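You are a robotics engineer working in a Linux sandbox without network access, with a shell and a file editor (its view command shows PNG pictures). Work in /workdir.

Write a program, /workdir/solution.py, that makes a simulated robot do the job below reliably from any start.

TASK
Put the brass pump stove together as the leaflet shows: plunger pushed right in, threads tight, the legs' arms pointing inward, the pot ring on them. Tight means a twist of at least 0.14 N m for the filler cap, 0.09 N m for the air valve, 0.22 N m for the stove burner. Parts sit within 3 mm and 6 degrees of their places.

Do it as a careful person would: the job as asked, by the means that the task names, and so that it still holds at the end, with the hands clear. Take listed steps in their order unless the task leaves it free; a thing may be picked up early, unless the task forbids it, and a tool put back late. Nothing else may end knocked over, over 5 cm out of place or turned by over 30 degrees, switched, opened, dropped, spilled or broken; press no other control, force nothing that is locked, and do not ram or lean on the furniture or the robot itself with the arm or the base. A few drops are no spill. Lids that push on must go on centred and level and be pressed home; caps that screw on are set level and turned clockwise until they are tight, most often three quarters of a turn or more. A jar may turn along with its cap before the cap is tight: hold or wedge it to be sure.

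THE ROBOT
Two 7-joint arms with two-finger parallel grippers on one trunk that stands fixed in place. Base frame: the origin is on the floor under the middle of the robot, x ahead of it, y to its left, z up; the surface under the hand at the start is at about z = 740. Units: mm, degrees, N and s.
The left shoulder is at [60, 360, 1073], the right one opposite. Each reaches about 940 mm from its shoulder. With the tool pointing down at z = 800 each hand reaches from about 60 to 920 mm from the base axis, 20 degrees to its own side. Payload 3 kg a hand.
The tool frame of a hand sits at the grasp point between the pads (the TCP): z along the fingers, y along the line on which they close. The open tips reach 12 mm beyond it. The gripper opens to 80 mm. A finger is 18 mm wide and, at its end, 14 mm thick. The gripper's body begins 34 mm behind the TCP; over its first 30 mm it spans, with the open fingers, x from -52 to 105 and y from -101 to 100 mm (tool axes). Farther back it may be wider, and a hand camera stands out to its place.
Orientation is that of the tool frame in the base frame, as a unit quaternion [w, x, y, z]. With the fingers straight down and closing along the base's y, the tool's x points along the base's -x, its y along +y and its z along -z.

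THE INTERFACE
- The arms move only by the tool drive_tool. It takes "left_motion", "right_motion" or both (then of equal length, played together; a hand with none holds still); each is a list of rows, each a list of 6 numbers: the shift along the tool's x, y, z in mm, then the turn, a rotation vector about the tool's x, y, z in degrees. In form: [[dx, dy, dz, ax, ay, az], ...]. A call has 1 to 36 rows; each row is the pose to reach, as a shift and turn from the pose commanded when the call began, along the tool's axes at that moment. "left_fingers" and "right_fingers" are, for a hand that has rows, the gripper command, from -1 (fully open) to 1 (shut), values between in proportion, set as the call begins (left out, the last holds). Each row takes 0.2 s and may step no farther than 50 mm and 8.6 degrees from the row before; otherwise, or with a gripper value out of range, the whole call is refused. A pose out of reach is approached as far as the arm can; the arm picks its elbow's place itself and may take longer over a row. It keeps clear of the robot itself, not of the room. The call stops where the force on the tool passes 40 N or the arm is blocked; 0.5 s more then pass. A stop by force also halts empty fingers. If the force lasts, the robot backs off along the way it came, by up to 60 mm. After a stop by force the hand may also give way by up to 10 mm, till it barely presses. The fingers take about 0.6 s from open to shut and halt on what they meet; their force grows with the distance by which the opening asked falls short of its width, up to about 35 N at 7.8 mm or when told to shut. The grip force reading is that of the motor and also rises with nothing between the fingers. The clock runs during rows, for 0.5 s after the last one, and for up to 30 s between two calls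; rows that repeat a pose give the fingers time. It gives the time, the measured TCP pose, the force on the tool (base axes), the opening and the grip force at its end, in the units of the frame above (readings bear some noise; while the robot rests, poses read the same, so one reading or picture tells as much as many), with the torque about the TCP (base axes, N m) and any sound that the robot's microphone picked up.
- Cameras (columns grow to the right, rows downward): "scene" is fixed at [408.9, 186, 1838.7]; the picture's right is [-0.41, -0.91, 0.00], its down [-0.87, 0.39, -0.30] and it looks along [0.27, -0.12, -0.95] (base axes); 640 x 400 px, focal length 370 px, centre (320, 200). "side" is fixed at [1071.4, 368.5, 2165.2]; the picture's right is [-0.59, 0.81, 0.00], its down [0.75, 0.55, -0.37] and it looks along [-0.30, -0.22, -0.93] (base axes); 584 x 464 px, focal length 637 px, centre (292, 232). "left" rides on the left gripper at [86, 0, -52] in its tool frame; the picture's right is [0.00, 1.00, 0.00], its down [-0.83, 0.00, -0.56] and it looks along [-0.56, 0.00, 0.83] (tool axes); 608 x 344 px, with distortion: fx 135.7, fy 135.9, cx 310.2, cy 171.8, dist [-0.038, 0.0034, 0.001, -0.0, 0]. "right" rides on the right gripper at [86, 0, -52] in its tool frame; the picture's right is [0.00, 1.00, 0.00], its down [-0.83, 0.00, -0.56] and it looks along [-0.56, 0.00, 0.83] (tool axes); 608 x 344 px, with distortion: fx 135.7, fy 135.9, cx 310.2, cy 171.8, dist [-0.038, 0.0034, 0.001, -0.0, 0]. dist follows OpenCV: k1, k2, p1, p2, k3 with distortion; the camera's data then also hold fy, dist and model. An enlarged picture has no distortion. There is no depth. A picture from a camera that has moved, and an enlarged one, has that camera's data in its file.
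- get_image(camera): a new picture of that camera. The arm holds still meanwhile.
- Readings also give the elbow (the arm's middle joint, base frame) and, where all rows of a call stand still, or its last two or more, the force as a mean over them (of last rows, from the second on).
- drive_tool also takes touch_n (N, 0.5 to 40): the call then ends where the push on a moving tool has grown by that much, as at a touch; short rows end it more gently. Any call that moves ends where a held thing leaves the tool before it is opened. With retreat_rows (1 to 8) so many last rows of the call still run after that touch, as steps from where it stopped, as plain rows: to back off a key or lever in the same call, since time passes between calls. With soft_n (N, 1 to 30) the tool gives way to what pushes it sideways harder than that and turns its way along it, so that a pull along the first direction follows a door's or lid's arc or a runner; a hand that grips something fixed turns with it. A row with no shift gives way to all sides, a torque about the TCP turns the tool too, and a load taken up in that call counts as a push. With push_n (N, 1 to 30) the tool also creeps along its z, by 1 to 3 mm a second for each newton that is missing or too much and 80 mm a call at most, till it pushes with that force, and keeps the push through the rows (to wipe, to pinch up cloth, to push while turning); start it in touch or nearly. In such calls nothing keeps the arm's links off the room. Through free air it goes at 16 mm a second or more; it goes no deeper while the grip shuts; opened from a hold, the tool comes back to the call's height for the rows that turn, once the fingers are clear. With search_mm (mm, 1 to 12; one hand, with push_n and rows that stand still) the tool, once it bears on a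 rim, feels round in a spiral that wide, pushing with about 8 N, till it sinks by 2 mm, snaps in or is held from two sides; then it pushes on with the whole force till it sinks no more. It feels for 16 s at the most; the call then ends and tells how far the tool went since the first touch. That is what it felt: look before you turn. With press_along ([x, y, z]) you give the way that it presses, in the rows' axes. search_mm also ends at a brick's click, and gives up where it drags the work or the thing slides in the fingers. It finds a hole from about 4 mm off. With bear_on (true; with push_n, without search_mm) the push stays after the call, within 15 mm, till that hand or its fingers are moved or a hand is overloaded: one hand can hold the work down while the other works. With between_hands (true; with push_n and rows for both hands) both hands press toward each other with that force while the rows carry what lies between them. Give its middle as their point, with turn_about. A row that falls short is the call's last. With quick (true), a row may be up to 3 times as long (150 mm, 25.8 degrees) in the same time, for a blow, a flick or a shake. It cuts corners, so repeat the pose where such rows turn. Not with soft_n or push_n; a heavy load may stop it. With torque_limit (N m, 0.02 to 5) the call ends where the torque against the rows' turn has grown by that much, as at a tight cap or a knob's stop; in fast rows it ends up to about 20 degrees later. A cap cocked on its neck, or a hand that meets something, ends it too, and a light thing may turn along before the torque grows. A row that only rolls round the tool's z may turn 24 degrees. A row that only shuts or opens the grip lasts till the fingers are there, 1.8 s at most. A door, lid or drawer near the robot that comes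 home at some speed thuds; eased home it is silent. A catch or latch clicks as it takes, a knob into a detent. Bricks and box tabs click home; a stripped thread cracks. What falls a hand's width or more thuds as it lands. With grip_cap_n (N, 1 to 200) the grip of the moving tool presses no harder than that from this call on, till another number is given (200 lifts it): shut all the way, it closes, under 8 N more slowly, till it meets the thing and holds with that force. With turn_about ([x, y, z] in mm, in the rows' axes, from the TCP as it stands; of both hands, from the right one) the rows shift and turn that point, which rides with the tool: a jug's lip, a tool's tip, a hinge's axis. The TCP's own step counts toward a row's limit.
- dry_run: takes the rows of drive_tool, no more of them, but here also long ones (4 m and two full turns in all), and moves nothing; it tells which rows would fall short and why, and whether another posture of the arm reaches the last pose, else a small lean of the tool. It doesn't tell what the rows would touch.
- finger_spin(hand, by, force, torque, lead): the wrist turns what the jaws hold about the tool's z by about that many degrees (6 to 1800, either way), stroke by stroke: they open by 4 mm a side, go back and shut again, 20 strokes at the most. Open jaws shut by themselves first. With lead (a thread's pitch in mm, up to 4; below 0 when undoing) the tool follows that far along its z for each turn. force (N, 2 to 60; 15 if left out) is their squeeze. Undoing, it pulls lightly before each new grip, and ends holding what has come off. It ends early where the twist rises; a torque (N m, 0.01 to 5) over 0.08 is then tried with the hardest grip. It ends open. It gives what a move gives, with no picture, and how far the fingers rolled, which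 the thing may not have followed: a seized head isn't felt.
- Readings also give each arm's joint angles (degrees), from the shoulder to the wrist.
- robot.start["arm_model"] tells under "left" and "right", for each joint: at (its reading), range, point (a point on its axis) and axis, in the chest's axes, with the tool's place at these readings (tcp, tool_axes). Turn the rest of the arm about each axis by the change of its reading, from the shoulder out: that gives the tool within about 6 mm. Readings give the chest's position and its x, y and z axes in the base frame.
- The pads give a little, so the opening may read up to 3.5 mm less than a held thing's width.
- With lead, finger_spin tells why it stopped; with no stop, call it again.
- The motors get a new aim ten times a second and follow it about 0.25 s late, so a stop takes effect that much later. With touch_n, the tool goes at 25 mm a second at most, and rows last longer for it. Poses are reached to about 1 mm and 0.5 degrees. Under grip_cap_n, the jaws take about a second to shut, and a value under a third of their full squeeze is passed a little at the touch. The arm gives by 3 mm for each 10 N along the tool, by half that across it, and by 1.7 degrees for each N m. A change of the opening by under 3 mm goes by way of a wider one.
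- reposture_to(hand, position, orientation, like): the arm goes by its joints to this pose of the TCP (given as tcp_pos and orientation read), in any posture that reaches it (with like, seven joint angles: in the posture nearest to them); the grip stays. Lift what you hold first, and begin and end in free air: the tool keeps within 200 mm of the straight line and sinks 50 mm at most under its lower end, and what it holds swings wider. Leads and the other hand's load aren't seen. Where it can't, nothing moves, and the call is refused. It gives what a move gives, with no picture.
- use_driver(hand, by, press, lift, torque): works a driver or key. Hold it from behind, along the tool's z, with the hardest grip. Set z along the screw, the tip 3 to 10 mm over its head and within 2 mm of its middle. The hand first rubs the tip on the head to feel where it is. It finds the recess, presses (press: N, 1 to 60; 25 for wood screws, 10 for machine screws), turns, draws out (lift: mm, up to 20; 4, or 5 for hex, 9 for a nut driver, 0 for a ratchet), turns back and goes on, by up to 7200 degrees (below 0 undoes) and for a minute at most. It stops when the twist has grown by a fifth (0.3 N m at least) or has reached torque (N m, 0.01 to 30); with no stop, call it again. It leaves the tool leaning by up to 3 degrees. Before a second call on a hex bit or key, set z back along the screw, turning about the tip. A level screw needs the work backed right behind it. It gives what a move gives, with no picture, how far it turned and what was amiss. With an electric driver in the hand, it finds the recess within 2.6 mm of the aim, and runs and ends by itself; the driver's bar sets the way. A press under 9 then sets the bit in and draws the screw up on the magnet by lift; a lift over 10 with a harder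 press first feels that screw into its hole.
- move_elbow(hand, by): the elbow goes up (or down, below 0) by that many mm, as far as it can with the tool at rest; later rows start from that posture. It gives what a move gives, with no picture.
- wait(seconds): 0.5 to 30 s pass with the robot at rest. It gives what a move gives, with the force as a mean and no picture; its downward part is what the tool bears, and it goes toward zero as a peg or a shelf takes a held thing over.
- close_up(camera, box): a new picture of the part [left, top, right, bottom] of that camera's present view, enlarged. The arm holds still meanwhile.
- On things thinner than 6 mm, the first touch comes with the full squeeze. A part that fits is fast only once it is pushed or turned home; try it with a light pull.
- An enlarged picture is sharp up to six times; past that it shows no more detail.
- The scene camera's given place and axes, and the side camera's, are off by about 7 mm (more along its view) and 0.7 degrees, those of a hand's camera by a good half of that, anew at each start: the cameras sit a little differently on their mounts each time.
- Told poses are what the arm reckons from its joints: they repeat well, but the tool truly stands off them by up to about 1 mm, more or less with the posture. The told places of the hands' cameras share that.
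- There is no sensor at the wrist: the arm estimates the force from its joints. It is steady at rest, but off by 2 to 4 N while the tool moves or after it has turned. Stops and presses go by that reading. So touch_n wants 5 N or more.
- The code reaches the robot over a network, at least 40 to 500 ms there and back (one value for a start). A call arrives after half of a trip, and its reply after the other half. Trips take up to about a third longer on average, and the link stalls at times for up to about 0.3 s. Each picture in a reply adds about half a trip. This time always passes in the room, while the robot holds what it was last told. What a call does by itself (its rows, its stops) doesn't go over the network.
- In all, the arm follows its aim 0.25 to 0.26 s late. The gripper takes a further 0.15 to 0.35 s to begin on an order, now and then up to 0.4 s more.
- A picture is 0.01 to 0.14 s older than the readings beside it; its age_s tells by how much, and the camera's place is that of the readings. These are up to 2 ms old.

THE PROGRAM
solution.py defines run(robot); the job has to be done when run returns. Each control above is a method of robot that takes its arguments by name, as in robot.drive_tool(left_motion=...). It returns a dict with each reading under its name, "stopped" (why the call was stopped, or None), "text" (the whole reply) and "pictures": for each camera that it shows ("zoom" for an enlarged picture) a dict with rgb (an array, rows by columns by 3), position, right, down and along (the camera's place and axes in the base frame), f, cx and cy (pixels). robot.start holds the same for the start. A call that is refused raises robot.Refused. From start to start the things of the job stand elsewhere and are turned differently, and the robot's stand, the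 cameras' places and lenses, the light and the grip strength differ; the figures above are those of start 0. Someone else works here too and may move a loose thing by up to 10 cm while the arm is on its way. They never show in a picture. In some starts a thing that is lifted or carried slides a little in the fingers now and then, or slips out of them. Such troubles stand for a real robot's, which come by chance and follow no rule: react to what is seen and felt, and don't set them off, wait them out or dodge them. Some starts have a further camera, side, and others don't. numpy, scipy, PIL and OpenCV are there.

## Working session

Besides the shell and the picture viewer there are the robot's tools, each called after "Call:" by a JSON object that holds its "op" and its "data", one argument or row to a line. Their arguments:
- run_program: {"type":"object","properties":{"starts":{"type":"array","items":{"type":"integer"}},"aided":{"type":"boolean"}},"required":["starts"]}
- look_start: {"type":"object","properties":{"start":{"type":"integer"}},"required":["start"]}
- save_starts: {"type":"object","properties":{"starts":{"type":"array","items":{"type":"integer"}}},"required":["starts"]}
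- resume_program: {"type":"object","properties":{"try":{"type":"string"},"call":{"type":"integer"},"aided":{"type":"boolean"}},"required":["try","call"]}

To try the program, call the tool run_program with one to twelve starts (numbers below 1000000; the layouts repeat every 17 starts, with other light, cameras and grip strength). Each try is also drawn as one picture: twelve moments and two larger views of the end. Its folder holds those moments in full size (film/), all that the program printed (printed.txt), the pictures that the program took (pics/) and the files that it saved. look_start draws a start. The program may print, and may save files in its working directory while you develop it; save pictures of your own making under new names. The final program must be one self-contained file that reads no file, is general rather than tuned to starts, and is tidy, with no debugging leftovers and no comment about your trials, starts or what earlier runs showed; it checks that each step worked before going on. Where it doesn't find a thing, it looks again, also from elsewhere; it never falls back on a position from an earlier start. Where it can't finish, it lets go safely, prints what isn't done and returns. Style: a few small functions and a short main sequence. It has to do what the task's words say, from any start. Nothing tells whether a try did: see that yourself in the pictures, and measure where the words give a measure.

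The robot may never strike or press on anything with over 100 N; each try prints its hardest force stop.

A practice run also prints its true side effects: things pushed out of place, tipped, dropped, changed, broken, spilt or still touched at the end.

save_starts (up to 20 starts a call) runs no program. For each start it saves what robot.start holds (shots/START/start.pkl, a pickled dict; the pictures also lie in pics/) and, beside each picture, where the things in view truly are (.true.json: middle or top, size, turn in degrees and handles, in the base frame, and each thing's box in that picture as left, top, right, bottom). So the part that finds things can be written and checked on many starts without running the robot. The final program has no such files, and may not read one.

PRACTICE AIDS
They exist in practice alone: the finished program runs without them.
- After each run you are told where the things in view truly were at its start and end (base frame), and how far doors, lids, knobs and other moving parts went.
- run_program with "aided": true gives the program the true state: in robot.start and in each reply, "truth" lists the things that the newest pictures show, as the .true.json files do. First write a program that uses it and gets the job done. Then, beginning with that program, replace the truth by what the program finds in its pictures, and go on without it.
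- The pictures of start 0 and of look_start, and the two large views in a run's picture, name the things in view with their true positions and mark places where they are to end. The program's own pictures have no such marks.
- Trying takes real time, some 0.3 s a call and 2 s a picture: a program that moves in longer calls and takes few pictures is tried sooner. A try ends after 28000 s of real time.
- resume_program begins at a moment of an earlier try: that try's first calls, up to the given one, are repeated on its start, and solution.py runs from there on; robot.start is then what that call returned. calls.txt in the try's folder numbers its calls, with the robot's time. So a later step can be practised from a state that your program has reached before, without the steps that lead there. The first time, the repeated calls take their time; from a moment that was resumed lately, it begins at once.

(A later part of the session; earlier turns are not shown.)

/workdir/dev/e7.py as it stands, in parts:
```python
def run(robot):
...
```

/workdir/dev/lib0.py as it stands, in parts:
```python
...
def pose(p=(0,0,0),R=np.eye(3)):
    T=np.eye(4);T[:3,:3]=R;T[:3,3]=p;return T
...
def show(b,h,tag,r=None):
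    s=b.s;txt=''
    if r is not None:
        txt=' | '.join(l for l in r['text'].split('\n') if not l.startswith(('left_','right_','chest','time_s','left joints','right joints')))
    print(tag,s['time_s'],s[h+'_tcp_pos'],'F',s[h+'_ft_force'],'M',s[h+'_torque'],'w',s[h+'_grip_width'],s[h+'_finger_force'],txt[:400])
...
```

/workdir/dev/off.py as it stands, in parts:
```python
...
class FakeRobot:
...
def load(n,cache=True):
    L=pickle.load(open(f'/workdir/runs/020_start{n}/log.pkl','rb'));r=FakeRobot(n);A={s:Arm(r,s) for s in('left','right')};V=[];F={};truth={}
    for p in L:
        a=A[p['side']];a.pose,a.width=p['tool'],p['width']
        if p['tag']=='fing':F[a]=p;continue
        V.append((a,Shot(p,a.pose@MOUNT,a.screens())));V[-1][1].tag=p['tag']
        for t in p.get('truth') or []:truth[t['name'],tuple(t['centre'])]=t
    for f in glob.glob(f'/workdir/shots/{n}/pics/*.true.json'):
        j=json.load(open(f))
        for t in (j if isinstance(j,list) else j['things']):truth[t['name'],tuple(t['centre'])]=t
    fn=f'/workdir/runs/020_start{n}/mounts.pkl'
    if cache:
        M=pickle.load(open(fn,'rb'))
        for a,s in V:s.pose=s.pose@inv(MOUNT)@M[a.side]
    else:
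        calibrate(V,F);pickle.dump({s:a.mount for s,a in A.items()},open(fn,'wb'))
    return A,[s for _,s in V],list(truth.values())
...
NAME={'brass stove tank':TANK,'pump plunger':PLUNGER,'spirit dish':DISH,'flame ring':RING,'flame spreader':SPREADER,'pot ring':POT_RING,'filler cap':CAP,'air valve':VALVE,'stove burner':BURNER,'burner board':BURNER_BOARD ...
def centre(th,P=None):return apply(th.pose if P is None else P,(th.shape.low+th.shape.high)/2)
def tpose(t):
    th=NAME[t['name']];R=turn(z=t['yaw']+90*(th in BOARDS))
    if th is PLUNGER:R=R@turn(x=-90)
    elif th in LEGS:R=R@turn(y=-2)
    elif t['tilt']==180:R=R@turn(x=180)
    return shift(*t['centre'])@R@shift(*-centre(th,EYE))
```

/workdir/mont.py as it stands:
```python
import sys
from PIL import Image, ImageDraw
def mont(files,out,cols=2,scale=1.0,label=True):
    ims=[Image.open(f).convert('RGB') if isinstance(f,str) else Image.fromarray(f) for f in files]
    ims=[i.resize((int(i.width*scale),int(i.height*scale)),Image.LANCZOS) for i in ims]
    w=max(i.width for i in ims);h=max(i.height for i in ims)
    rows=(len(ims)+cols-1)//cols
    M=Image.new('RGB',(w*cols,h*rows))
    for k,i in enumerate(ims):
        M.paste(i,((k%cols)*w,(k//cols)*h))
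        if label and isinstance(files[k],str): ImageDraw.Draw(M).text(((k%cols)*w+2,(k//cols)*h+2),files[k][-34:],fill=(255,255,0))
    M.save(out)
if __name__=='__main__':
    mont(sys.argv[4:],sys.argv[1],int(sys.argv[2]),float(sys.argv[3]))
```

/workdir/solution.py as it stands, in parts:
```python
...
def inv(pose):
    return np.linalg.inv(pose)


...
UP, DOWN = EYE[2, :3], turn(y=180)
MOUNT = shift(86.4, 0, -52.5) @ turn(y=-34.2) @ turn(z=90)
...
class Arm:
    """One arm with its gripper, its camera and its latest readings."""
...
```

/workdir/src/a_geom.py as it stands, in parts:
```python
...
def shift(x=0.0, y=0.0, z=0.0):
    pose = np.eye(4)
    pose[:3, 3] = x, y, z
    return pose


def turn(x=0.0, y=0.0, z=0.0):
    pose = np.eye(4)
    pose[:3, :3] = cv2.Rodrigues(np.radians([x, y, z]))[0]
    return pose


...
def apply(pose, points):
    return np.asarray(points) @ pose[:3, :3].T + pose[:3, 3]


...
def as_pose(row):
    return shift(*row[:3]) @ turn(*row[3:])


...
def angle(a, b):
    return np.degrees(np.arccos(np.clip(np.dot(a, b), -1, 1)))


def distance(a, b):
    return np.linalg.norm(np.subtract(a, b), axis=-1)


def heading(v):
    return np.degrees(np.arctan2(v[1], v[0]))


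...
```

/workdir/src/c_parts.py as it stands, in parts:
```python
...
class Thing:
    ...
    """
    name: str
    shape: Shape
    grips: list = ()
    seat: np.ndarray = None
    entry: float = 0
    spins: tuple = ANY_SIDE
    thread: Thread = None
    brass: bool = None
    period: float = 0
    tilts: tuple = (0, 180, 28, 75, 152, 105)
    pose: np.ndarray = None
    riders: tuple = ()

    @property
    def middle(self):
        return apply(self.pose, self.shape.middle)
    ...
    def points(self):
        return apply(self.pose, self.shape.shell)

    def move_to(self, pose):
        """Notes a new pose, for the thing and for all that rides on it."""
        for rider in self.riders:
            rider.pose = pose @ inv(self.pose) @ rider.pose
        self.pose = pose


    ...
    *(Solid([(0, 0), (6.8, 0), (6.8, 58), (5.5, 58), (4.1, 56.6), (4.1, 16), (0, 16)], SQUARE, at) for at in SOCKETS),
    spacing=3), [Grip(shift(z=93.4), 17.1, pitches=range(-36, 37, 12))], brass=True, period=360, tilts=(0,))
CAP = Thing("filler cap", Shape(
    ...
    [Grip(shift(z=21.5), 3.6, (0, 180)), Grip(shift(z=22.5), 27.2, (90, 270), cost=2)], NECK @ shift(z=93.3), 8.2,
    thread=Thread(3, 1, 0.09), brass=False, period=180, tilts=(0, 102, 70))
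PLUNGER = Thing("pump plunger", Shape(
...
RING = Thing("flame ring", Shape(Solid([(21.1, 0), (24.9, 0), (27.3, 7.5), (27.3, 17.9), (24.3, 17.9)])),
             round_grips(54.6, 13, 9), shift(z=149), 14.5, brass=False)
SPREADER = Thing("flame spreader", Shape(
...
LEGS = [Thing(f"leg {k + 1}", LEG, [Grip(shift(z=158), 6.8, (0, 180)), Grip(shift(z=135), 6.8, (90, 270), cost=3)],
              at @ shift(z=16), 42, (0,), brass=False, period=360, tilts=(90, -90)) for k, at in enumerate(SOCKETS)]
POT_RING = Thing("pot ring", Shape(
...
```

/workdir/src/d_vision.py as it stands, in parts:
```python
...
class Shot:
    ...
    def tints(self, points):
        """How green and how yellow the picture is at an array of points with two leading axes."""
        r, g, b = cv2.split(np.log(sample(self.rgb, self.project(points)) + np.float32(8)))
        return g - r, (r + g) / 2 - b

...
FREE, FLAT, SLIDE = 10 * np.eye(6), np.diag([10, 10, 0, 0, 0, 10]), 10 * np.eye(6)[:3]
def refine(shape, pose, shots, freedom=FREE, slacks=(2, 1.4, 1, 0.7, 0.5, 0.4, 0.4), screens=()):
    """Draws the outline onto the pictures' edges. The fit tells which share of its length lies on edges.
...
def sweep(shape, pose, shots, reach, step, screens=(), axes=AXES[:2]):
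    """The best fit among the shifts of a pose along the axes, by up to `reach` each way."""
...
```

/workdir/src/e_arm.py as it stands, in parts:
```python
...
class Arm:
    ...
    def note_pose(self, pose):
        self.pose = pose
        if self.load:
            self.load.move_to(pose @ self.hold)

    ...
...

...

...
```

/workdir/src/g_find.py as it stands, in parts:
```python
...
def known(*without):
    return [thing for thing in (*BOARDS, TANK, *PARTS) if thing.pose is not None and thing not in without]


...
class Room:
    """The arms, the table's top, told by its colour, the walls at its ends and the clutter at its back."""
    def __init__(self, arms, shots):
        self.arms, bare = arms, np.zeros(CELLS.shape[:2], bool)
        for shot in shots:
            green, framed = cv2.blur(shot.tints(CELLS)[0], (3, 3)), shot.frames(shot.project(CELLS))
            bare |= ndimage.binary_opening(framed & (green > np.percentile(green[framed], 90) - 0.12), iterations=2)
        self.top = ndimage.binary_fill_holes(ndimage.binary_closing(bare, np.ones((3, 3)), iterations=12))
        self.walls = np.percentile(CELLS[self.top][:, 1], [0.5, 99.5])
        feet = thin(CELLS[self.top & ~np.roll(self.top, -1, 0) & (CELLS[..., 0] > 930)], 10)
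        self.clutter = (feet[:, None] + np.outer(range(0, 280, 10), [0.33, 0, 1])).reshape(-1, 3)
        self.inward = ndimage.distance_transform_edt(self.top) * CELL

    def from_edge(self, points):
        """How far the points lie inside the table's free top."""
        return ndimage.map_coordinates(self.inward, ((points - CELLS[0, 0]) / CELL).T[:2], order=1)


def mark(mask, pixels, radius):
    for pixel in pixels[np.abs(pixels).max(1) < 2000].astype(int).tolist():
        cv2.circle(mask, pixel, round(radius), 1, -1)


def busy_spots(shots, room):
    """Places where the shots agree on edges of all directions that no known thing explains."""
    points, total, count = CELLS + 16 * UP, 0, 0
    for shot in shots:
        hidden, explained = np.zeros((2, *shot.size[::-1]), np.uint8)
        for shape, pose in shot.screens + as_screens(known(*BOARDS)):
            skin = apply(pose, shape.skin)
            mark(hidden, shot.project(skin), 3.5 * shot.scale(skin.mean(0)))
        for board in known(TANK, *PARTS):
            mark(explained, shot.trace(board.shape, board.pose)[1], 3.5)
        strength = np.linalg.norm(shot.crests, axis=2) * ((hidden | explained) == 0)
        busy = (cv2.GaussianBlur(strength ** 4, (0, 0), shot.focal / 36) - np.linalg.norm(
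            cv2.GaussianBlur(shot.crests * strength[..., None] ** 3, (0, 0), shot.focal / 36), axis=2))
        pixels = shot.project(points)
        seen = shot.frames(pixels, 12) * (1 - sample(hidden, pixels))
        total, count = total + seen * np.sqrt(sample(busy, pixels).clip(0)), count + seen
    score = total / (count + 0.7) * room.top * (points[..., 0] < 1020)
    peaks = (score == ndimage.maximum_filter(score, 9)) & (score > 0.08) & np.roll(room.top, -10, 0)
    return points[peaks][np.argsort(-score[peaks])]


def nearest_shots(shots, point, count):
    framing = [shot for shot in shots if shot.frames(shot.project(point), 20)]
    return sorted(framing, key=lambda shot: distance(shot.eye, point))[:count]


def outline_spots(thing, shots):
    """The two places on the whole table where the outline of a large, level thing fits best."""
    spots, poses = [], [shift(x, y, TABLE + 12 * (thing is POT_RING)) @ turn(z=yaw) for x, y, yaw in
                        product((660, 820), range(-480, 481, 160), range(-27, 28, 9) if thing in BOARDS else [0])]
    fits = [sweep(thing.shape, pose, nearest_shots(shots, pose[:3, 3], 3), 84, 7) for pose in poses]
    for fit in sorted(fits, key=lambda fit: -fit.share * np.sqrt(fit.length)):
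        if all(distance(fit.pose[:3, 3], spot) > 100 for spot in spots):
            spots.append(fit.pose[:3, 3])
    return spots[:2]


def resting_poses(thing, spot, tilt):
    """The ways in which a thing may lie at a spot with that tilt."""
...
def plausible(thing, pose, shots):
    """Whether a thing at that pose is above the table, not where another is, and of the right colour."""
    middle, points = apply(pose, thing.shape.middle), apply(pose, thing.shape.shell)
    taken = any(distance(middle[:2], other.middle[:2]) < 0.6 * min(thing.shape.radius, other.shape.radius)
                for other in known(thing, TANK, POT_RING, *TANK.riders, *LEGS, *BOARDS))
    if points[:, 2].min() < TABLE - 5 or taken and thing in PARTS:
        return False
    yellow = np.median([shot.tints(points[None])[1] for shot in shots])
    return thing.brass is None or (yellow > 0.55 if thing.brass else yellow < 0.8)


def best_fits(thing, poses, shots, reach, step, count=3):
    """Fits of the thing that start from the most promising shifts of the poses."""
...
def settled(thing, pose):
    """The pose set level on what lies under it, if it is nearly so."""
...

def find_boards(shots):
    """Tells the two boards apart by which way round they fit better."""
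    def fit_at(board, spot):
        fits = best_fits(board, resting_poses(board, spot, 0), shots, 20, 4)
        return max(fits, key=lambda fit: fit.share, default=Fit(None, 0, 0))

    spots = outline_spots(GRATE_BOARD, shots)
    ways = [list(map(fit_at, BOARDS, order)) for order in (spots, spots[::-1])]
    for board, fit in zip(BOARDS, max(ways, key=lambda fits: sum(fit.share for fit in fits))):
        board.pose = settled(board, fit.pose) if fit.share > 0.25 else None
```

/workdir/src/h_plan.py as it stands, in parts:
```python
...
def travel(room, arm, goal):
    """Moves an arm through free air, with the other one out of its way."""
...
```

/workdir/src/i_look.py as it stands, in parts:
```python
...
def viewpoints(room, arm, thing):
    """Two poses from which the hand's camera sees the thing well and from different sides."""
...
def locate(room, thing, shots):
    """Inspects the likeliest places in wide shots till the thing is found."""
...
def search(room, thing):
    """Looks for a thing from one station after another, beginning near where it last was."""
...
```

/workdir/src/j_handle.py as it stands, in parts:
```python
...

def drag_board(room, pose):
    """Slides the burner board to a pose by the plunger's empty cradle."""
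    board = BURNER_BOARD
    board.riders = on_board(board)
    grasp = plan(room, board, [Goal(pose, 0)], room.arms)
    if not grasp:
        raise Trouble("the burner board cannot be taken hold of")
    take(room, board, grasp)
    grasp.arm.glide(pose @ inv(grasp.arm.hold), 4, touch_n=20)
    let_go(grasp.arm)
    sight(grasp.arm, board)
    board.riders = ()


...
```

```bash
        goals = sorted((Goal(pose, 8, tank_cost(room, pose, tall) + sum(5 if part is VALVE else 2.5 for part in in_the_way(pose)))
                        for pose in poses if room.from_edge(points := apply(pose, TANK.shape.shell)).min() > 8
                        and tree.query(points, distance_upper_bound=15)[0].min() > 14), key=lambda goal: goal.cost)
        if goals and goals[0].cost < least:
            best, least = goals, goals[0].cost
    return best


def place_tank(room):
    """Stands the tank where both hands can work on it, having moved aside what lies there."""
    for _ in range(3):
        goals = tank_goals(room)
        if not goals:
            return
        for part in sorted(in_the_way(goals[0].pose), key=lambda part: -part.points[:, 2].max()):
            move(room, part, free_goals(room, part, stove_zone(goals[0].pose)))
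        move(room, TANK, [Goal(goal.pose, goal.way, min(goal.cost - goals[0].cost, 15))
                          for goal in goals if not in_the_way(goal.pose)])


E
cat > src/k_job.py <<'E'
# ---------------------------------------------------------------- putting the stove together


def seat_goals(part):
    return [Goal(TANK.pose @ part.seat @ turn(z=spin), part.entry + 5) for spin in part.spins]


def seat_error(part):
    """How far a part stands off its seat: along its axis, across it, and in degrees."""
    off = inv(TANK.pose @ part.seat) @ part.pose
    spin = 0 if part.spins == ANY_SIDE else np.abs(wrap(heading(off[:3, 0]) - np.array(part.spins))).min()
    return off[2, 3], np.hypot(*off[:2, 3]), max(angle(off[:3, 2], UP), spin)


def thread_length(part):
    return part.thread.turns * part.thread.lead if part.thread else 0


def insert(room, arm):
    """Sets the held part on its seat or thread, feeling for the opening where it meets a rim."""
    part, goal = arm.load, carry(room, arm, seat_goals(arm.load))
    seat, rest = inv(TANK.pose) @ goal.pose, thread_length(part)
    for _ in range(3):
        sight_load(arm)
        sight(arm, TANK)
        goal.pose = TANK.pose @ seat
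        short = lower(arm, goal, rest - 3)
        if short > rest + 2:
            arm.drive(np.zeros((3, 6)), push_n=7, search_mm=4, press_along=(-arm.hold[:3, 2]).tolist())
            short = seat_error(part)[0]
        if short < rest + 2:
            return let_go(arm)
        arm.glide(arm.pose @ shift(*(goal.way - short) * arm.hold[:3, 2]), 4)
        arm.glide(goal.hover() @ inv(arm.hold))
    raise Trouble(f"the {part.name} does not go into its place")


def free_yaws(room, arm, part):
    """The cost, and the lowest and highest yaw, of the longest free swing of the hand about a part on its thread."""
    obstacles, grip = Obstacles(room, arm, part), part.grips[0]
    point = apply(TANK.pose @ part.seat @ grip.at @ PADS, UP)
    posture, boxes = arm.posture(upright(*point)), hand_boxes(grip.width, grip.width + 12, 2)
    yaws = np.arange(-140, 141, 10) - posture.roll - 45 * arm.sign
    runs, _ = ndimage.label([obstacles.admit(upright(*point, yaw), boxes) for yaw in yaws])
    if not runs.any():
        return np.inf, 0, 0
    low, high = yaws[runs == np.bincount(runs)[1:].argmax() + 1][[0, -1]]
    return 4 * posture.strain - (high - low) / 100 + distance(arm.pose[:3, 3], point) / 1000, low, high


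def screw(room, part):
    """Turns a part clockwise, stroke by stroke, till the twist that lets off on opening shows it tight."""
    thread, grip, period = part.thread, part.grips[0], part.period or 1
    (_, low, high), arm = min(((free_yaws(room, arm, part), arm) for arm in room.arms), key=lambda pair: pair[0])
    if high - low < period + 25:
        raise Trouble(f"there is no room to turn the {part.name}")
    free = 360 * np.clip((seat_error(part)[0] + 1.5) / thread.lead, 0, thread.turns) - 30
    yaw, turned, twists = high - (high - heading(part.pose[:3, 0])) % period, 0, []

    def on_part():
        rise = max(free - turned, 0) / 360 * thread.lead
        return upright(*apply(TANK.pose @ part.seat @ grip.at @ PADS, rise * UP), yaw)

    arm.set_fingers(grip.width + 12)
    travel(room, arm, shift(z=STAND_OFF) @ on_part())
    sight(arm, TANK)
    arm.glide(shift(z=22) @ on_part(), 5)
    arm.glide(on_part(), 3, touch_n=14)
    while max(twists, default=0) < thread.tight * 1.25 and sum(twist > 0.08 for twist in twists) < 3:
        if turned > 360 * (thread.turns + 1.5):
            let_go(arm)
            raise Trouble(f"the {part.name} does not get tight")
        if yaw - low < 20:
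            yaw += (high - yaw) // period * period
            arm.roll_to(on_part())
            sight(arm, TANK)
            arm.glide(on_part())
        arm.set_fingers(0, 22 if part is VALVE else 200)
        by = arm.roll(min(yaw - low, max(free - turned, 30)), thread.lead, torque_limit=0.4)
        yaw, turned, held = yaw - by, turned + by, arm.twist
        arm.set_fingers(grip.width + 12)
        twists.append(held - arm.twist)
    let_go(arm)
    return max(twists)


def check_seat(room, part):
    """Looks at a part on the stove, and tells how far it stands off its seat."""
    arm = min(room.arms, key=lambda arm: distance(arm.pose[:3, 3], part.middle))
    arm.open_wide()
    before = TANK.pose
    sight(arm, TANK)
    part.pose = TANK.pose @ inv(before) @ part.pose
    shot, axis = arm.shoot(part.points), (TANK.pose @ part.seat)[:3, 2]
    across = unit(cross(axis, part.middle - shot.eye))
    freedom = block_diag([0.4 * cross(across, axis), 2 * across, 3 * axis], [*3 * AXES, 10 * axis])
    track(part, shot, part.middle, axis * bool(part.period), np.array([across, axis]), freedom)
    return seat_error(part)


def is_on_thread(part):
    along, across, tilt = seat_error(part)
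    return part.thread and abs(along) < thread_length(part) + 2.5 and across < 3 and tilt < 12


def fit_part(room, part):
    """Brings one part from wherever it lies onto its seat, tightens it, and checks how it sits."""
    if not is_on_thread(part):
        for _ in range(3):
            if arm := fetch(room, part, seat_goals(part)):
                break
            make_way(room, part, seat_goals(part))
        else:
            raise Trouble(f"no hand can get at the {part.name}")
        insert(room, arm)
        check_seat(room, part)
    if is_on_thread(part):
        screw(room, part)
        part.pose = TANK.pose @ part.seat
        check_seat(room, part)
    along, across, degrees = seat_error(part)
    if np.hypot(along, across) > 2.5 or degrees > 6:
        raise Trouble(f"the {part.name} sits {np.hypot(along, across):.1f} mm and {degrees:.0f} degrees off its place")
    TANK.riders = (*TANK.riders, part)


E
python3 - <<'E'
f='/workdir/src/e_arm.py';s=open(f).read()
s=s.replace('''    def screens(self):''','''    def open_wide(self):
        if self.width < 70:
            self.set_fingers(80)

    def roll(self, degrees, lead=0.0, **options):
        """Turns the tool about its z, following a thread's lead, and tells how far it got."""
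        before, count = self.posture(self.pose).roll, int(abs(degrees) / np.clip(abs(degrees) / 7, 5, 20)) + 1
        self.drive(np.outer(np.arange(1, count + 1) / count, [0, 0, lead / 360, 0, 0, 1]) * degrees, **options)
        return before - self.posture(self.pose).roll

    def screens(self):''')
open(f,'w').write(s)
f='/workdir/src/k_job.py';s=open(f).read()
s=s.replace('''            yaw += (high - yaw) // period * period
            arm.roll_to(on_part())
''','''            back = (high - yaw) // period * period
            yaw += back
            arm.roll(-back)
''').replace('''    let_go(arm)
    return max(twists)''','''    part.pose = shift(*(TANK.pose @ part.seat)[:3, 3]) @ turn(z=yaw)
    let_go(arm)
    return max(twists)''').replace('''        part.pose = TANK.pose @ part.seat
        check_seat''','''        check_seat''')
s+='''def recover(room, things):
    """Frees the hands after a trouble, and looks anew where the things are."""
    for arm in sorted(room.arms, key=lambda arm: bool(arm.load)):
        if arm.load in (None, *BOARDS) and arm.pose[0, 3] > arm.home[0, 3] + 20:
            let_go(arm)
    for thing in things:
        refind(room, thing)


def persist(room, step, *things):
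    """Tries a step till it has worked, or till there is little hope that it will."""
    for attempt in range(5):
        try:
            if attempt:
                recover(room, (TANK, *things))
            return step(room, *things) or True
        except Trouble as trouble:
            print(f"Trouble: {trouble}.")
    return False


def run(robot):
    room, shots = survey(robot)
    find_all(room, shots)
    del shots
    persist(room, place_tank)
    for part in PARTS:
        if not persist(room, fit_part, part):
            break
    for arm in room.arms:
        travel(room, arm, arm.home)
'''
open(f,'w').write(s)
E
cat > dev/t5.py <<'E'
# offline: finder without close looks; saves poses for the planner test
from off import *
def inspect(room,thing):
    thing.move_to(settled(thing,thing.pose));return True
for n in map(int,sys.argv[1:]):
    A,S,T=load(n);S=[s for s in S if s.tag=='pan']
    for th in known():th.pose=None
    t0=time.time();room=Room(None,S);find_all(room,S);o=[]
    for th in known():
        ts=[t for t in T if NAME.get(t['name']) is th or th in LEGS and t['name']=='stove leg']
        t=min(ts,key=lambda t:distance(centre(th),t['centre']));e=distance(centre(th),t['centre']);a=abs(angle(th.pose[:3,2],UP)-t['tilt'])
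        if e>2.3 or a>4:o.append('%s e%.1f a%.0f'%(th.name,e,a))
    print(n,'t%.0f'%(time.time()-t0),len(known()),room.walls,'|'.join(o),flush=True)
    pickle.dump(({t.name:t.pose for t in known()},room.__dict__),open(f'/workdir/runs/020_start{n}/found.pkl','wb'))
E
cd dev; export OMP_NUM_THREADS=1; (python3 t5.py 0 2 3 4 5 7 & python3 t5.py 8 9 11 12 14 16; wait)
```

```text
Traceback (most recent call last):
  File "/workdir/dev/t5.py", line 8, in <module>
    t0=time.time();room=Room(None,S);find_all(room,S);o=[]
                                     ~~~~~~~~^^^^^^^^
  File "/workdir/src/i_look.py", line 99, in find_all
    if thing.pose is None and not locate(room, thing, shots)]
                                  ~~~~~~^^^^^^^^^^^^^^^^^^^^
  File "/workdir/src/i_look.py", line 71, in locate
    if inspect(room, thing):
       ~~~~~~~^^^^^^^^^^^^^
  File "/workdir/src/i_look.py", line 48, in inspect
    arm, shots = min(room.arms, key=lambda arm: distance(arm.shoulder, thing.middle)), []
                 ~~~^^^^^^^^^^^^^^^^^^^^^^^^^^^^^^^^^^^^^^^^^^^^^^^^^^^^^^^^^^^^^^^^^
TypeError: 'NoneType' object is not iterable
Traceback (most recent call last):
  File "/workdir/dev/t5.py", line 8, in <module>
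    t0=time.time();room=Room(None,S);find_all(room,S);o=[]
                                     ~~~~~~~~^^^^^^^^
  File "/workdir/src/i_look.py", line 99, in find_all
    if thing.pose is None and not locate(room, thing, shots)]
                                  ~~~~~~^^^^^^^^^^^^^^^^^^^^
  File "/workdir/src/i_look.py", line 71, in locate
    if inspect(room, thing):
       ~~~~~~~^^^^^^^^^^^^^
  File "/workdir/src/i_look.py", line 48, in inspect
    arm, shots = min(room.arms, key=lambda arm: distance(arm.shoulder, thing.middle)), []
                 ~~~^^^^^^^^^^^^^^^^^^^^^^^^^^^^^^^^^^^^^^^^^^^^^^^^^^^^^^^^^^^^^^^^^
TypeError: 'NoneType' object is not iterable
```

```bash
cd /workdir
sed -i 's/^for n in map/import off;off.inspect=inspect\nfor n in map/' dev/t5.py; cd dev; export OMP_NUM_THREADS=1; (python3 t5.py 0 2 3 4 5 7 & python3 t5.py 8 9 11 12 14 16; wait) 2>&1 | tail -20
```

```text
    search(room, thing)
    ~~~~~~^^^^^^^^^^^^^
  File "/workdir/src/i_look.py", line 82, in search
    views, shots = [(arm, station(arm, *place)) for arm in room.arms for place in places], []
                                                           ^^^^^^^^^
TypeError: 'NoneType' object is not iterable
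8 t144 14 [-564.  684.] burner board e57.4 a0|air valve e13.3 a1|pump plunger e10.1 a2|leg 1 e208.2 a90|leg 2 e208.2 a90|leg 3 e208.2 a90
9 t108 14 [-612.  632.] pump plunger e9.7 a3|flame spreader e4.4 a178|leg 1 e211.1 a87|leg 2 e211.1 a87|leg 3 e211.1 a87
11 t120 14 [-564.  684.] filler cap e3.6 a2|pump plunger e11.7 a3|leg 1 e542.5 a91|leg 2 e633.3 a89|leg 3 e633.1 a89
Traceback (most recent call last):
  File "/workdir/dev/t5.py", line 9, in <module>
    t0=time.time();room=Room(None,S);find_all(room,S);o=[]
                                     ~~~~~~~~^^^^^^^^
  File "/workdir/src/i_look.py", line 101, in find_all
    search(room, thing)
    ~~~~~~^^^^^^^^^^^^^
  File "/workdir/src/i_look.py", line 82, in search
    views, shots = [(arm, station(arm, *place)) for arm in room.arms for place in places], []
                                                           ^^^^^^^^^
TypeError: 'NoneType' object is not iterable
```

```bash
cd /workdir/dev && cat > t4.py <<'E'
from off import *
for n in map(int,sys.argv[1:]):
    A,S,T=load(n);S=[s for s in S if s.tag=='pan']
    for th in known():th.pose=None
    spots=outline_spots(GRATE_BOARD,S);print(spots)
    for b in BOARDS:
        for sp in spots:print(b.name,[(F.pose[:3,3].round(),round(heading(F.pose[:3,0])),round(F.share,2)) for F in best_fits(b,resting_poses(b,sp,0),S,20,4)])
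    find_boards(S)
    for thing,at in ON_BURNER_BOARD.items():
        P=BURNER_BOARD.pose@at;F=refine(thing.shape,P,S,np.diag([3,3,0,*[2*(thing in LEGS)]*2,3]));print(centre(thing,P),centre(thing,F.pose),F.share)
    print([t['centre'] for t in T if t['name'] in('stove leg','pump plunger')])
E
OMP_NUM_THREADS=1 python3 t4.py 8 9 | sed 's/np.float64//g;s/array//g'
```

```text
[([744., 369., 740.]), ([ 688., -250.,  740.])]
burner board [(([747., 367., 740.]), 174, (0.42)), (([747., 367., 740.]), -6, (0.38)), (([747., 367., 740.]), 174, (0.42))]
burner board [(([ 688., -250.,  739.]), 0, (0.29)), (([ 688., -250.,  739.]), 180, (0.28)), (([ 688., -250.,  739.]), 180, (0.29))]
grate board [(([747., 367., 740.]), -6, (0.5)), (([747., 367., 740.]), -6, (0.5)), (([747., 367., 740.]), 174, (0.41))]
grate board [(([ 673., -264.,  744.]), 90, (0.27)), (([ 688., -250.,  739.]), 0, (0.28)), (([ 673., -264.,  743.]), -90, (0.27))]
[ 593.64 -255.57  773.  ] [ 593.95 -255.63  773.  ] 0.09241388188223564
[ 769.86 -229.77  837.63] [ 769.34 -229.56  837.67] 0.0618730409570374
[ 769.79 -289.77  837.63] [ 770.06 -289.46  837.46] 0.030796460541116746
[ 769.73 -349.77  837.63] [ 769.94 -350.78  837.71] 0.13921826360680406
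[[651.0, -256.0, 773.0], [824.0, -230.0, 838.0], [824.0, -290.0, 838.0], [824.0, -350.0, 838.0]]
[([723., 271., 740.]), ([ 862., -299.,  740.])]
burner board [(([728., 270., 739.]), 177, (0.38)), (([728., 270., 739.]), -3, (0.35)), (([728., 270., 739.]), 177, (0.38))]
burner board [(([ 864., -298.,  740.]), -179, (0.13)), (([ 858., -299.,  740.]), 0, (0.15)), (([ 850., -299.,  740.]), 180, (0.16))]
grate board [(([728., 270., 739.]), -3, (0.47)), (([728., 270., 739.]), -3, (0.47)), (([728., 270., 739.]), 177, (0.37))]
grate board [(([ 859., -299.,  740.]), 0, (0.15)), (([ 858., -296.,  742.]), 2, (0.11))]Traceback (most recent call last):
  File "/workdir/dev/t4.py", line 10, in <module>
    P=BURNER_BOARD.pose@at;F=refine(thing.shape,P,S,np.diag([3,3,0,*[2*(thing in LEGS)]*2,3]));print(centre(thing,P),centre(thing,F.pose),F.share)
      ~~~~~~~~~~~~~~~~~^~~
ValueError: matmul: Input operand 0 does not have enough dimensions (has 0, gufunc core with signature (n?,k),(k,m?)->(n?,m?) requires 1)
```

```bash
cd /workdir && cat > dev/ed.py <<'E'
def sub(f,a,b):
    f='/workdir/src/'+[x for x in __import__('os').listdir('/workdir/src') if x.startswith(f)][0]
    s=open(f).read();assert s.count(a)==1,(f,s.count(a),a);open(f,'w').write(s.replace(a,b))
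def func(f,name,new):
    "replace a top-level function or class"
    import re
    f='/workdir/src/'+[x for x in __import__('os').listdir('/workdir/src') if x.startswith(f)][0]
    s=open(f).read();m=re.search(r'^(def|class) '+name+r'\b.*?(?=\n\n\n|\Z)',s,re.S|re.M);assert m,name
    open(f,'w').write((s[:m.start()]+new.strip('\n')+s[m.end():]).replace('\n\n\n\n\n\n','\n\n\n'))
E
cd dev && python3 - <<'E'
from ed import *
sub('g','product((660, 820), range(-480, 481, 160),','product((640, 750, 860), range(-480, 481, 120),')
sub('g','nearest_shots(shots, pose[:3, 3], 3), 84, 7)','nearest_shots(shots, pose[:3, 3], 5), 63, 7)')
sub('d','''How green and how yellow the picture is at''','''How green, how yellow and how light the picture is at''')
sub('d','return g - r, (r + g) / 2 - b','return g - r, (r + g) / 2 - b, g - np.log(np.percentile(self.rgb[::9, ::9, 1], 65) + 8)')
sub('g','''    yellow = np.median([shot.tints(points[None])[1] for shot in shots])
    return thing.brass is None or (yellow > 0.55 if thing.brass else yellow < 0.8)''','''    _, yellow, light = np.median([shot.tints(points[None]) for shot in shots], axis=(0, 2, 3))
    return {"brass": yellow > 0.55, "steel": yellow < 0.8, "black": yellow < 0.7 and light < -0.25}.get(thing.colour, True)''')
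f='/workdir/src/c_parts.py';s=open(f).read()
s=s.replace('brass: bool = None','colour: str = None').replace('brass=True','colour="brass"').replace('14.5, brass=False','14.5, colour="black"').replace('(0,), brass=False','(0,), colour="black"').replace('brass=False','colour="steel"')
open(f,'w').write(s)
E
export OMP_NUM_THREADS=1; (python3 t5.py 0 2 3 4 5 7 & python3 t5.py 8 9 11 12 14 16; wait) 2>&1 | tail -20
```

```text
    t0=time.time();room=Room(None,S);find_all(room,S);o=[]
                                     ~~~~~~~~^^^^^^^^
  File "/workdir/src/i_look.py", line 101, in find_all
    search(room, thing)
    ~~~~~~^^^^^^^^^^^^^
  File "/workdir/src/i_look.py", line 82, in search
    views, shots = [(arm, station(arm, *place)) for arm in room.arms for place in places], []
                                                           ^^^^^^^^^
TypeError: 'NoneType' object is not iterable
Traceback (most recent call last):
  File "/workdir/dev/t5.py", line 9, in <module>
    t0=time.time();room=Room(None,S);find_all(room,S);o=[]
                                     ~~~~~~~~^^^^^^^^
  File "/workdir/src/i_look.py", line 101, in find_all
    search(room, thing)
    ~~~~~~^^^^^^^^^^^^^
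  File "/workdir/src/i_look.py", line 82, in search
    views, shots = [(arm, station(arm, *place)) for arm in room.arms for place in places], []
                                                           ^^^^^^^^^
TypeError: 'NoneType' object is not iterable
```

```bash
cd /workdir/dev && cat > t4.py <<'E'
from off import *
for n in map(int,sys.argv[1:]):
    A,S,T=load(n);S=[s for s in S if s.tag=='pan'];o=[]
    for th in known():th.pose=None
    find_boards(S);print([b.pose[:3,3].round() for b in known()],[round(refine(t.shape,BURNER_BOARD.pose@at,S).share,2) for t,at in ON_BURNER_BOARD.items()])
    for th in [RING,LEGS[0],SPREADER,VALVE]:
      for t in T:
        if NAME.get(t['name']) is th:
            P=tpose(t);o.append(np.median([s.tints(apply(P,th.shape.shell)[None]) for s in nearest_shots(S,np.array(t['centre']),5)],axis=(0,2,3))[1:])
    print(n,*o)
E
OMP_NUM_THREADS=1 python3 t4.py 0 8 9 3 14| sed 's/np.float64//g;s/array//g'
```

```text
[([ 744., -301.,  740.]), ([766., 313., 740.])] [(0.46), (0.51), (0.5), (0.53)]
0 [ 0.23 -1.2 ] [ 0.15 -1.38] [ 0.1  -1.39] [ 0.08 -1.49] [ 0.35 -0.66] [ 0.07 -0.64]
[([ 744., -250.,  740.]), ([747., 367., 740.])] [(0.49), (0.47), (0.5), (0.55)]
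8 [ 0.35 -1.56] [ 0.28 -1.5 ] [ 0.23 -1.38] [ 0.19 -1.42] [ 0.21 -0.36] [ 0.68 -1.23]
[([ 745., -300.,  740.]), ([728., 270., 740.])] [(0.53), (0.54), (0.55), (0.54)]
9 [ 0.34 -1.49] [ 0.2 -1. ] [ 0.12 -1.16] [ 0.11 -1.21] [ 0.33 -1.06] [ 0.25 -0.83]
[([ 745., -199.,  740.]), ([778., 355., 740.])] [(0.46), (0.38), (0.51), (0.51)]
3 [ 0.38 -1.49] [ 0.27 -1.38] [ 0.19 -1.09] [ 0.13 -0.94] [ 0.21 -0.52] [ 0.18 -0.61]
[([ 748., -266.,  740.]), ([772., 338., 740.])] [(0.46), (0.46), (0.48), (0.49)]
14 [ 0.21 -1.53] [ 0.14 -1.15] [ 0.11 -1.09] [ 0.06 -1.48] [ 0.09 -0.34] [ 0.1  -0.37]
```

```bash
cd /workdir/dev && python3 - <<'E'
from ed import *
sub('g','"steel": yellow < 0.8, "black": yellow < 0.7 and light < -0.25','"steel": yellow < 0.9, "black": light < -0.55')
E
sed -i 's/^import off;off.inspect=inspect/import off;off.inspect=inspect;off.search=lambda r,t:print("MISSING",t.name)/' t5.py; export OMP_NUM_THREADS=1; (python3 t5.py 0 & python3 t5.py 8 ; wait) 2>&1 | tail -20
```

```text
0 t21 14 [-616.  632.] 
8 t25 14 [-564.  684.] air valve e13.3 a1
```

```bash
cd /workdir/dev; export OMP_NUM_THREADS=1; (python3 t5.py 2 3 4 5 7 & python3 t5.py 9 11 12 14 16; wait) 2>&1 | tail -20
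```

```text
MISSING leg 2
MISSING leg 3
MISSING spirit dish
12 t141 10 [-612.  632.] pump plunger e10.4 a2
14 t23 14 [-564.  684.] flame spreader e0.8 a180
MISSING leg 1
MISSING leg 2
MISSING leg 3
MISSING burner
4 t170 10 [-564.  684.] burner board e56.0 a0|pump plunger e10.2 a2
MISSING leg 1
MISSING leg 2
MISSING leg 3
MISSING pump plunger
16 t159 10 [-616.  636.] 
MISSING leg 1
MISSING leg 2
MISSING leg 3
5 t156 11 [-612.  632.] pump plunger e11.6 a3
7 t21 14 [-612.  632.] 
```

```bash
cd /workdir/dev && python3 - <<'E'
from ed import *
func('g','outline_spots','''
def outline_spots(thing, shots):
    """The two places on the whole table where the outline of a large, level thing fits best."""
    fits, spots = [], []
    for x, y in product((640, 750, 860), range(-480, 481, 120)):
        tile = shift(x, y, TABLE + 12 * (thing is POT_RING))
        rough = max((sweep(thing.shape, tile @ turn(z=yaw), nearest_shots(shots, tile[:3, 3], 4), 63, 7)
                     for yaw in (range(-24, 25, 6) if thing in BOARDS else [0])), key=lambda fit: fit.share)
        fits.append(refine(thing.shape, rough.pose, nearest_shots(shots, rough.pose[:3, 3], 4), FREE, (8, 5, 3, 2)))
    for fit in sorted(fits, key=lambda fit: -fit.share):
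        if all(distance(fit.pose[:3, 3], spot) > thing.shape.radius for spot in spots):
            spots.append(fit.pose[:3, 3])
    return spots[:2]
''')
E
cat > t4.py <<'E'
from off import *
for n in map(int,sys.argv[1:]):
    A,S,T=load(n);S=[s for s in S if s.tag=='pan'];o=[]
    for th in known():th.pose=None
    t0=time.time();find_boards(S);print(n,round(time.time()-t0),[b.pose[:2,3].round() for b in known()],[t['centre'][:2] for t in T if 'board' in t['name']],flush=True)
E
export OMP_NUM_THREADS=1; (python3 t4.py 0 2 3 4 5 7 & python3 t4.py 8 9 11 12 14 16; wait) 2>&1 | sed 's/array//g'
```

```text
8 9 [([ 744., -250.]), ([747., 367.])] [[748.0, 367.0], [745.0, -250.0]]
0 9 [([ 744., -301.]), ([766., 313.])] [[766.0, 313.0], [745.0, -300.0]]
9 9 [([ 745., -300.]), ([728., 270.])] [[728.0, 270.0], [745.0, -300.0]]
2 11 [([ 755., -311.]), ([766., 280.])] [[765.0, 280.0], [755.0, -311.0]]
11 9 [([ 744., -251.]), ([777., 330.])] [[777.0, 331.0], [745.0, -250.0]]
3 8 [([ 745., -199.]), ([778., 355.])] [[778.0, 354.0], [745.0, -200.0]]
12 10 [([ 745., -301.]), ([761., 281.])] [[761.0, 281.0], [745.0, -300.0]]
4 8 [([ 689., -250.]), ([754., 354.])] [[754.0, 354.0], [745.0, -250.0]]
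14 10 [([ 748., -266.]), ([771., 338.])] [[771.0, 337.0], [747.0, -266.0]]
5 10 [([ 747., -291.]), ([765., 280.])] [[765.0, 280.0], [747.0, -291.0]]
16 9 [([ 759., -315.]), ([757., 268.])] [[757.0, 268.0], [758.0, -315.0]]
7 9 [([ 743., -298.]), ([754., 288.])] [[754.0, 288.0], [743.0, -298.0]]
```

```bash
cd /workdir/dev && python3 - <<'E'
from ed import *
func('g','outline_spots','''
def outline_spots(thing, shots):
    """The two places on the whole table where the outline of a large, round thing fits best."""
    fits = []
    for x, y in product((640, 750, 860), range(-480, 481, 120)):
        tile = shift(x, y, TABLE + 12 * (thing is POT_RING))
        rough = sweep(thing.shape, tile, nearest_shots(shots, tile[:3, 3], 4), 65, 5).pose
        fits.append(refine(thing.shape, rough, nearest_shots(shots, rough[:3, 3], 4), FREE, (7, 4, 2)))
    return [fit.pose[:3, 3] for fit in sorted(fits, key=lambda fit: -fit.share * min(fit.length, 600))[:2]]
''')
sub('g','''def find_boards(shots):
    """Tells the two boards apart by which way round they fit better."""''','''def find_boards(room, shots):
    """The boards are the two broadest things on the table, and are told apart by which way round they fit better."""''')
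sub('g','shots, 20, 4)\n        return max','shots, 32, 4)\n        return max')
sub('g','spots = outline_spots(GRATE_BOARD, shots)','spots = peaks(ndimage.gaussian_filter(ndimage.distance_transform_edt(room.top & ~room.bare), 5), 50)[:2]')
sub('g','''    peaks = (score == ndimage.maximum_filter(score, 9)) & (score > 0.08) & np.roll(room.top, -10, 0)
    return points[peaks][np.argsort(-score[peaks])]''','''    return [spot for spot in peaks(score - 0.08, 9) if room.from_edge([spot + [40, 0, 0]]) > 0]''')
sub('g','def mark(mask','''def peaks(score, size):
    """The cells where a score is above zero and higher than all round, the highest first."""
    high = (score == ndimage.maximum_filter(score, size)) & (score > 0)
    return CELLS[high][np.argsort(-score[high])]


def mark(mask''')
sub('g','self.arms, bare = arms,','self.arms, self.bare = arms,')
sub('g','            bare |= ','            self.bare |= ')
sub('g','binary_closing(bare,','binary_closing(self.bare,')
E
export OMP_NUM_THREADS=1; (python3 t5.py 0 2 3 4 5 7 & python3 t5.py 8 9 11 12 14 16; wait) 2>&1 | tail -30
```

```text
Traceback (most recent call last):
  File "/workdir/dev/t5.py", line 9, in <module>
    t0=time.time();room=Room(None,S);find_all(room,S);o=[]
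                                     ~~~~~~~~^^^^^^^^
  File "/workdir/src/i_look.py", line 94, in find_all
    find_boards(shots)
    ~~~~~~~~~~~^^^^^^^
TypeError: find_boards() missing 1 required positional argument: 'shots'
Traceback (most recent call last):
  File "/workdir/dev/t5.py", line 9, in <module>
    t0=time.time();room=Room(None,S);find_all(room,S);o=[]
                                     ~~~~~~~~^^^^^^^^
  File "/workdir/src/i_look.py", line 94, in find_all
    find_boards(shots)
    ~~~~~~~~~~~^^^^^^^
TypeError: find_boards() missing 1 required positional argument: 'shots'
```

```bash
cd /workdir/dev && sed -i 's/    find_boards(shots)/    find_boards(room, shots)/' ../src/i_look.py; export OMP_NUM_THREADS=1; (python3 t5.py 0 2 3 4 5 7 & python3 t5.py 8 9 11 12 14 16; wait) 2>&1 | tail -30
```

```text
0 t25 14 [-616.  632.] 
8 t29 14 [-564.  684.] air valve e13.3 a1
2 t25 14 [-616.  636.] 
9 t25 14 [-612.  632.] flame spreader e4.4 a178
11 t22 14 [-564.  684.] filler cap e3.6 a2
MISSING leg 1
3 t50 13 [-512.  736.] 
MISSING spirit dish
12 t29 13 [-612.  632.] 
4 t24 14 [-564.  684.] 
14 t23 14 [-564.  684.] flame spreader e0.8 a180
16 t22 14 [-616.  636.] 
5 t33 14 [-612.  632.] 
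7 t23 14 [-612.  632.] 
```

```bash
cd /workdir/dev && python3 - <<'E'
from ed import *
func('i','find_all','''
def find_all(room, shots):
    """Finds the boards, what their holders carry, and then all that is loose."""
    find_boards(room, shots)
    for thing, at in ON_BURNER_BOARD.items() if BURNER_BOARD in known() else ():
        pose, leans = BURNER_BOARD.pose @ at, 3 * (thing in LEGS)
        fit = refine(thing.shape, pose, nearest_shots(shots, pose[:3, 3], 4), np.diag([3, 3, 0, leans, leans, 3]),
                     (4, 3, 2, 1, 0.7, 0.5))
        thing.pose = fit.pose if fit.share > 0.25 else None
    for thing in 2 * [TANK, POT_RING, RING, DISH, BURNER, SPREADER, CAP, VALVE] + [PLUNGER, *LEGS]:
        if thing.pose is None:
            locate(room, thing, shots)
''')
E
cat > t6.py <<'E'
# offline: whole job with a perfect kinematic robot and no vision
from off import *
import off
def fake_drive(s,rows,**o):
    rows=np.array(rows,float);d=np.diff(np.r_[np.zeros((1,6)),rows],axis=0)
    assert len(rows)<=36 and np.linalg.norm(d[:,:3],axis=1).max()<=50,rows
    R=Rotation.from_rotvec(np.r_[np.zeros((1,3)),rows[:,3:]],degrees=True);m=np.degrees((R[:-1].inv()*R[1:]).magnitude()).max()
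    assert m<=(8.6 if np.abs(rows[:,3:5]).max()>0 else 24),m
    CL[0]+=.2*len(rows)+.8;s.note_pose(s.pose@as_pose(rows[-1]+[0,0,0,0,0,0]))
    if sys._getframe(2).f_code.co_name=='lower':s.note_pose(s.pose@s.hold@shift(z=3)@inv(s.hold))
    return False
def fake_fingers(s,opening,force=200):
    L=sys._getframe(1).f_locals;s.twist=0;CL[0]+=1.5
    s.width=min(opening,80) or (L.get('grasp') or L['grip']).width
def fake_roll(s,deg,lead=0,**o):
    r=real_roll(s,deg,lead,**o);s.twist=.4*(deg==30);return r
real_roll=Arm.roll;Arm.drive,Arm.set_fingers,Arm.roll=fake_drive,fake_fingers,fake_roll;Arm.shoot=lambda s,*a:type('S',(),dict(eye=(s.pose@MOUNT)[:3,3],pose=s.pose@MOUNT))
off.track=lambda *a,**k:None
def fake_inspect(room,thing):
    arm=min(room.arms,key=lambda arm:distance(arm.shoulder,thing.middle));arm.open_wide()
    for pose in viewpoints(room,arm,thing):travel(room,arm,pose)
    thing.move_to(settled(thing,thing.pose));return True
off.inspect=fake_inspect
def wrapf(name,show):
    f=getattr(off,name)
    def g(*a,**k):
        r=f(*a,**k);O.append(show(r,*a));return r
    setattr(off,name,g)
short=lambda t:t.name.split()[-1][:4] if t is not POT_RING else 'pot'
lean=lambda a:('^%d'%angle(a.pose[:3,2],-UP))*int(angle(a.pose[:3,2],-UP)>4)
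wrapf('take',lambda r,room,t,g:'%s:%s%s%s'%(short(t),g.arm.side[0].upper(),lean(g.arm),'!'*int(g.opening<g.width+10)))
wrapf('carry',lambda r,room,a,goals:'>'+lean(a)+('(%d,%d,%d)'%(*r.pose[:2,3],heading(r.pose[:3,0])))*int(r.pose[2,3]<760 and a.load not in LEGS))
wrapf('drag_board',lambda r,room,p:'(%d,%d)'%tuple(p[:2,3]))
for n in map(int,sys.argv[1:]):
    O=[];CL=[0];t0=time.time();r=FakeRobot(n);arms=[Arm(r,s) for s in('left','right')];arms[0].other,arms[1].other=arms[::-1]
    for a in arms:a.pose=a.home
    like={1:3,15:3,6:0,10:0,13:0}.get(n,n);P,R=pickle.load(open(f'/workdir/runs/020_start{like}/found.pkl','rb'));room=Room.__new__(Room);room.__dict__=R;room.arms=arms
    for t in (*BOARDS,TANK,*PARTS):t.pose,t.riders=P.get(t.name),()
    T={}
    for f in glob.glob(f'/workdir/shots/{n}/pics/*.true.json'):
        j=json.load(open(f))
        for t in (j if isinstance(j,list) else j['things']):T[t['name']]=t
    for k,t in T.items():
        th=NAME.get(k)
        if th and (like!=n or t['tilt']==180 or th.pose is None or th is VALVE):
            th.pose=tpose(t)
            if t['tilt']==73:th.pose=shift(*t['centre'])@turn(z=100)@turn(x=73)@shift(z=-34)
            th.pose=settled(th,th.pose)
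    for t,at in ON_BURNER_BOARD.items():t.pose=BURNER_BOARD.pose@at
    off.survey=lambda r:(room,[]);off.find_all=lambda room,s:[fake_inspect(room,t) for t in(TANK,POT_RING,RING,DISH,BURNER,SPREADER,CAP,VALVE)];off.print=lambda *a:O.append('\n   '+str(a[0]))
    try:run(r)
    except Trouble as e:O.append('FATAL '+str(e))
    print(n,'cpu%d sim%d'%(time.time()-t0,CL[0]),' '.join(O).replace(' >','>').replace('> ',' '),flush=True)
E
export OMP_NUM_THREADS=1; (timeout 280 python3 t6.py 6 & timeout 280 python3 t6.py 0; wait) 2>&1 | tail -30
```

```text
6 cpu18 sim420 burn:L>(720,460,45) tank:R^23>^23(640,-40,-45) cap:R^11>^11 valv:R^11>^11 
   Trouble: no hand can get at the pump plunger. 
   Trouble: no hand can get at the pump plunger. 
   Trouble: no hand can get at the pump plunger. 
   Trouble: no hand can get at the pump plunger. 
   Trouble: no hand can get at the pump plunger.
0 cpu30 sim506 burn:L>(672,172,0) dish:R>(720,-500,-45) tank:L^23>^23(640,-40,-75) cap:L^17>^11 valv:L^11!>^11 plun:R 
   Trouble: the other hand cannot take the pump plunger. 
   Trouble: no hand can get at the pump plunger. 
   Trouble: no hand can get at the pump plunger. 
   Trouble: no hand can get at the pump plunger. 
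   Trouble: no hand can get at the pump plunger.
```

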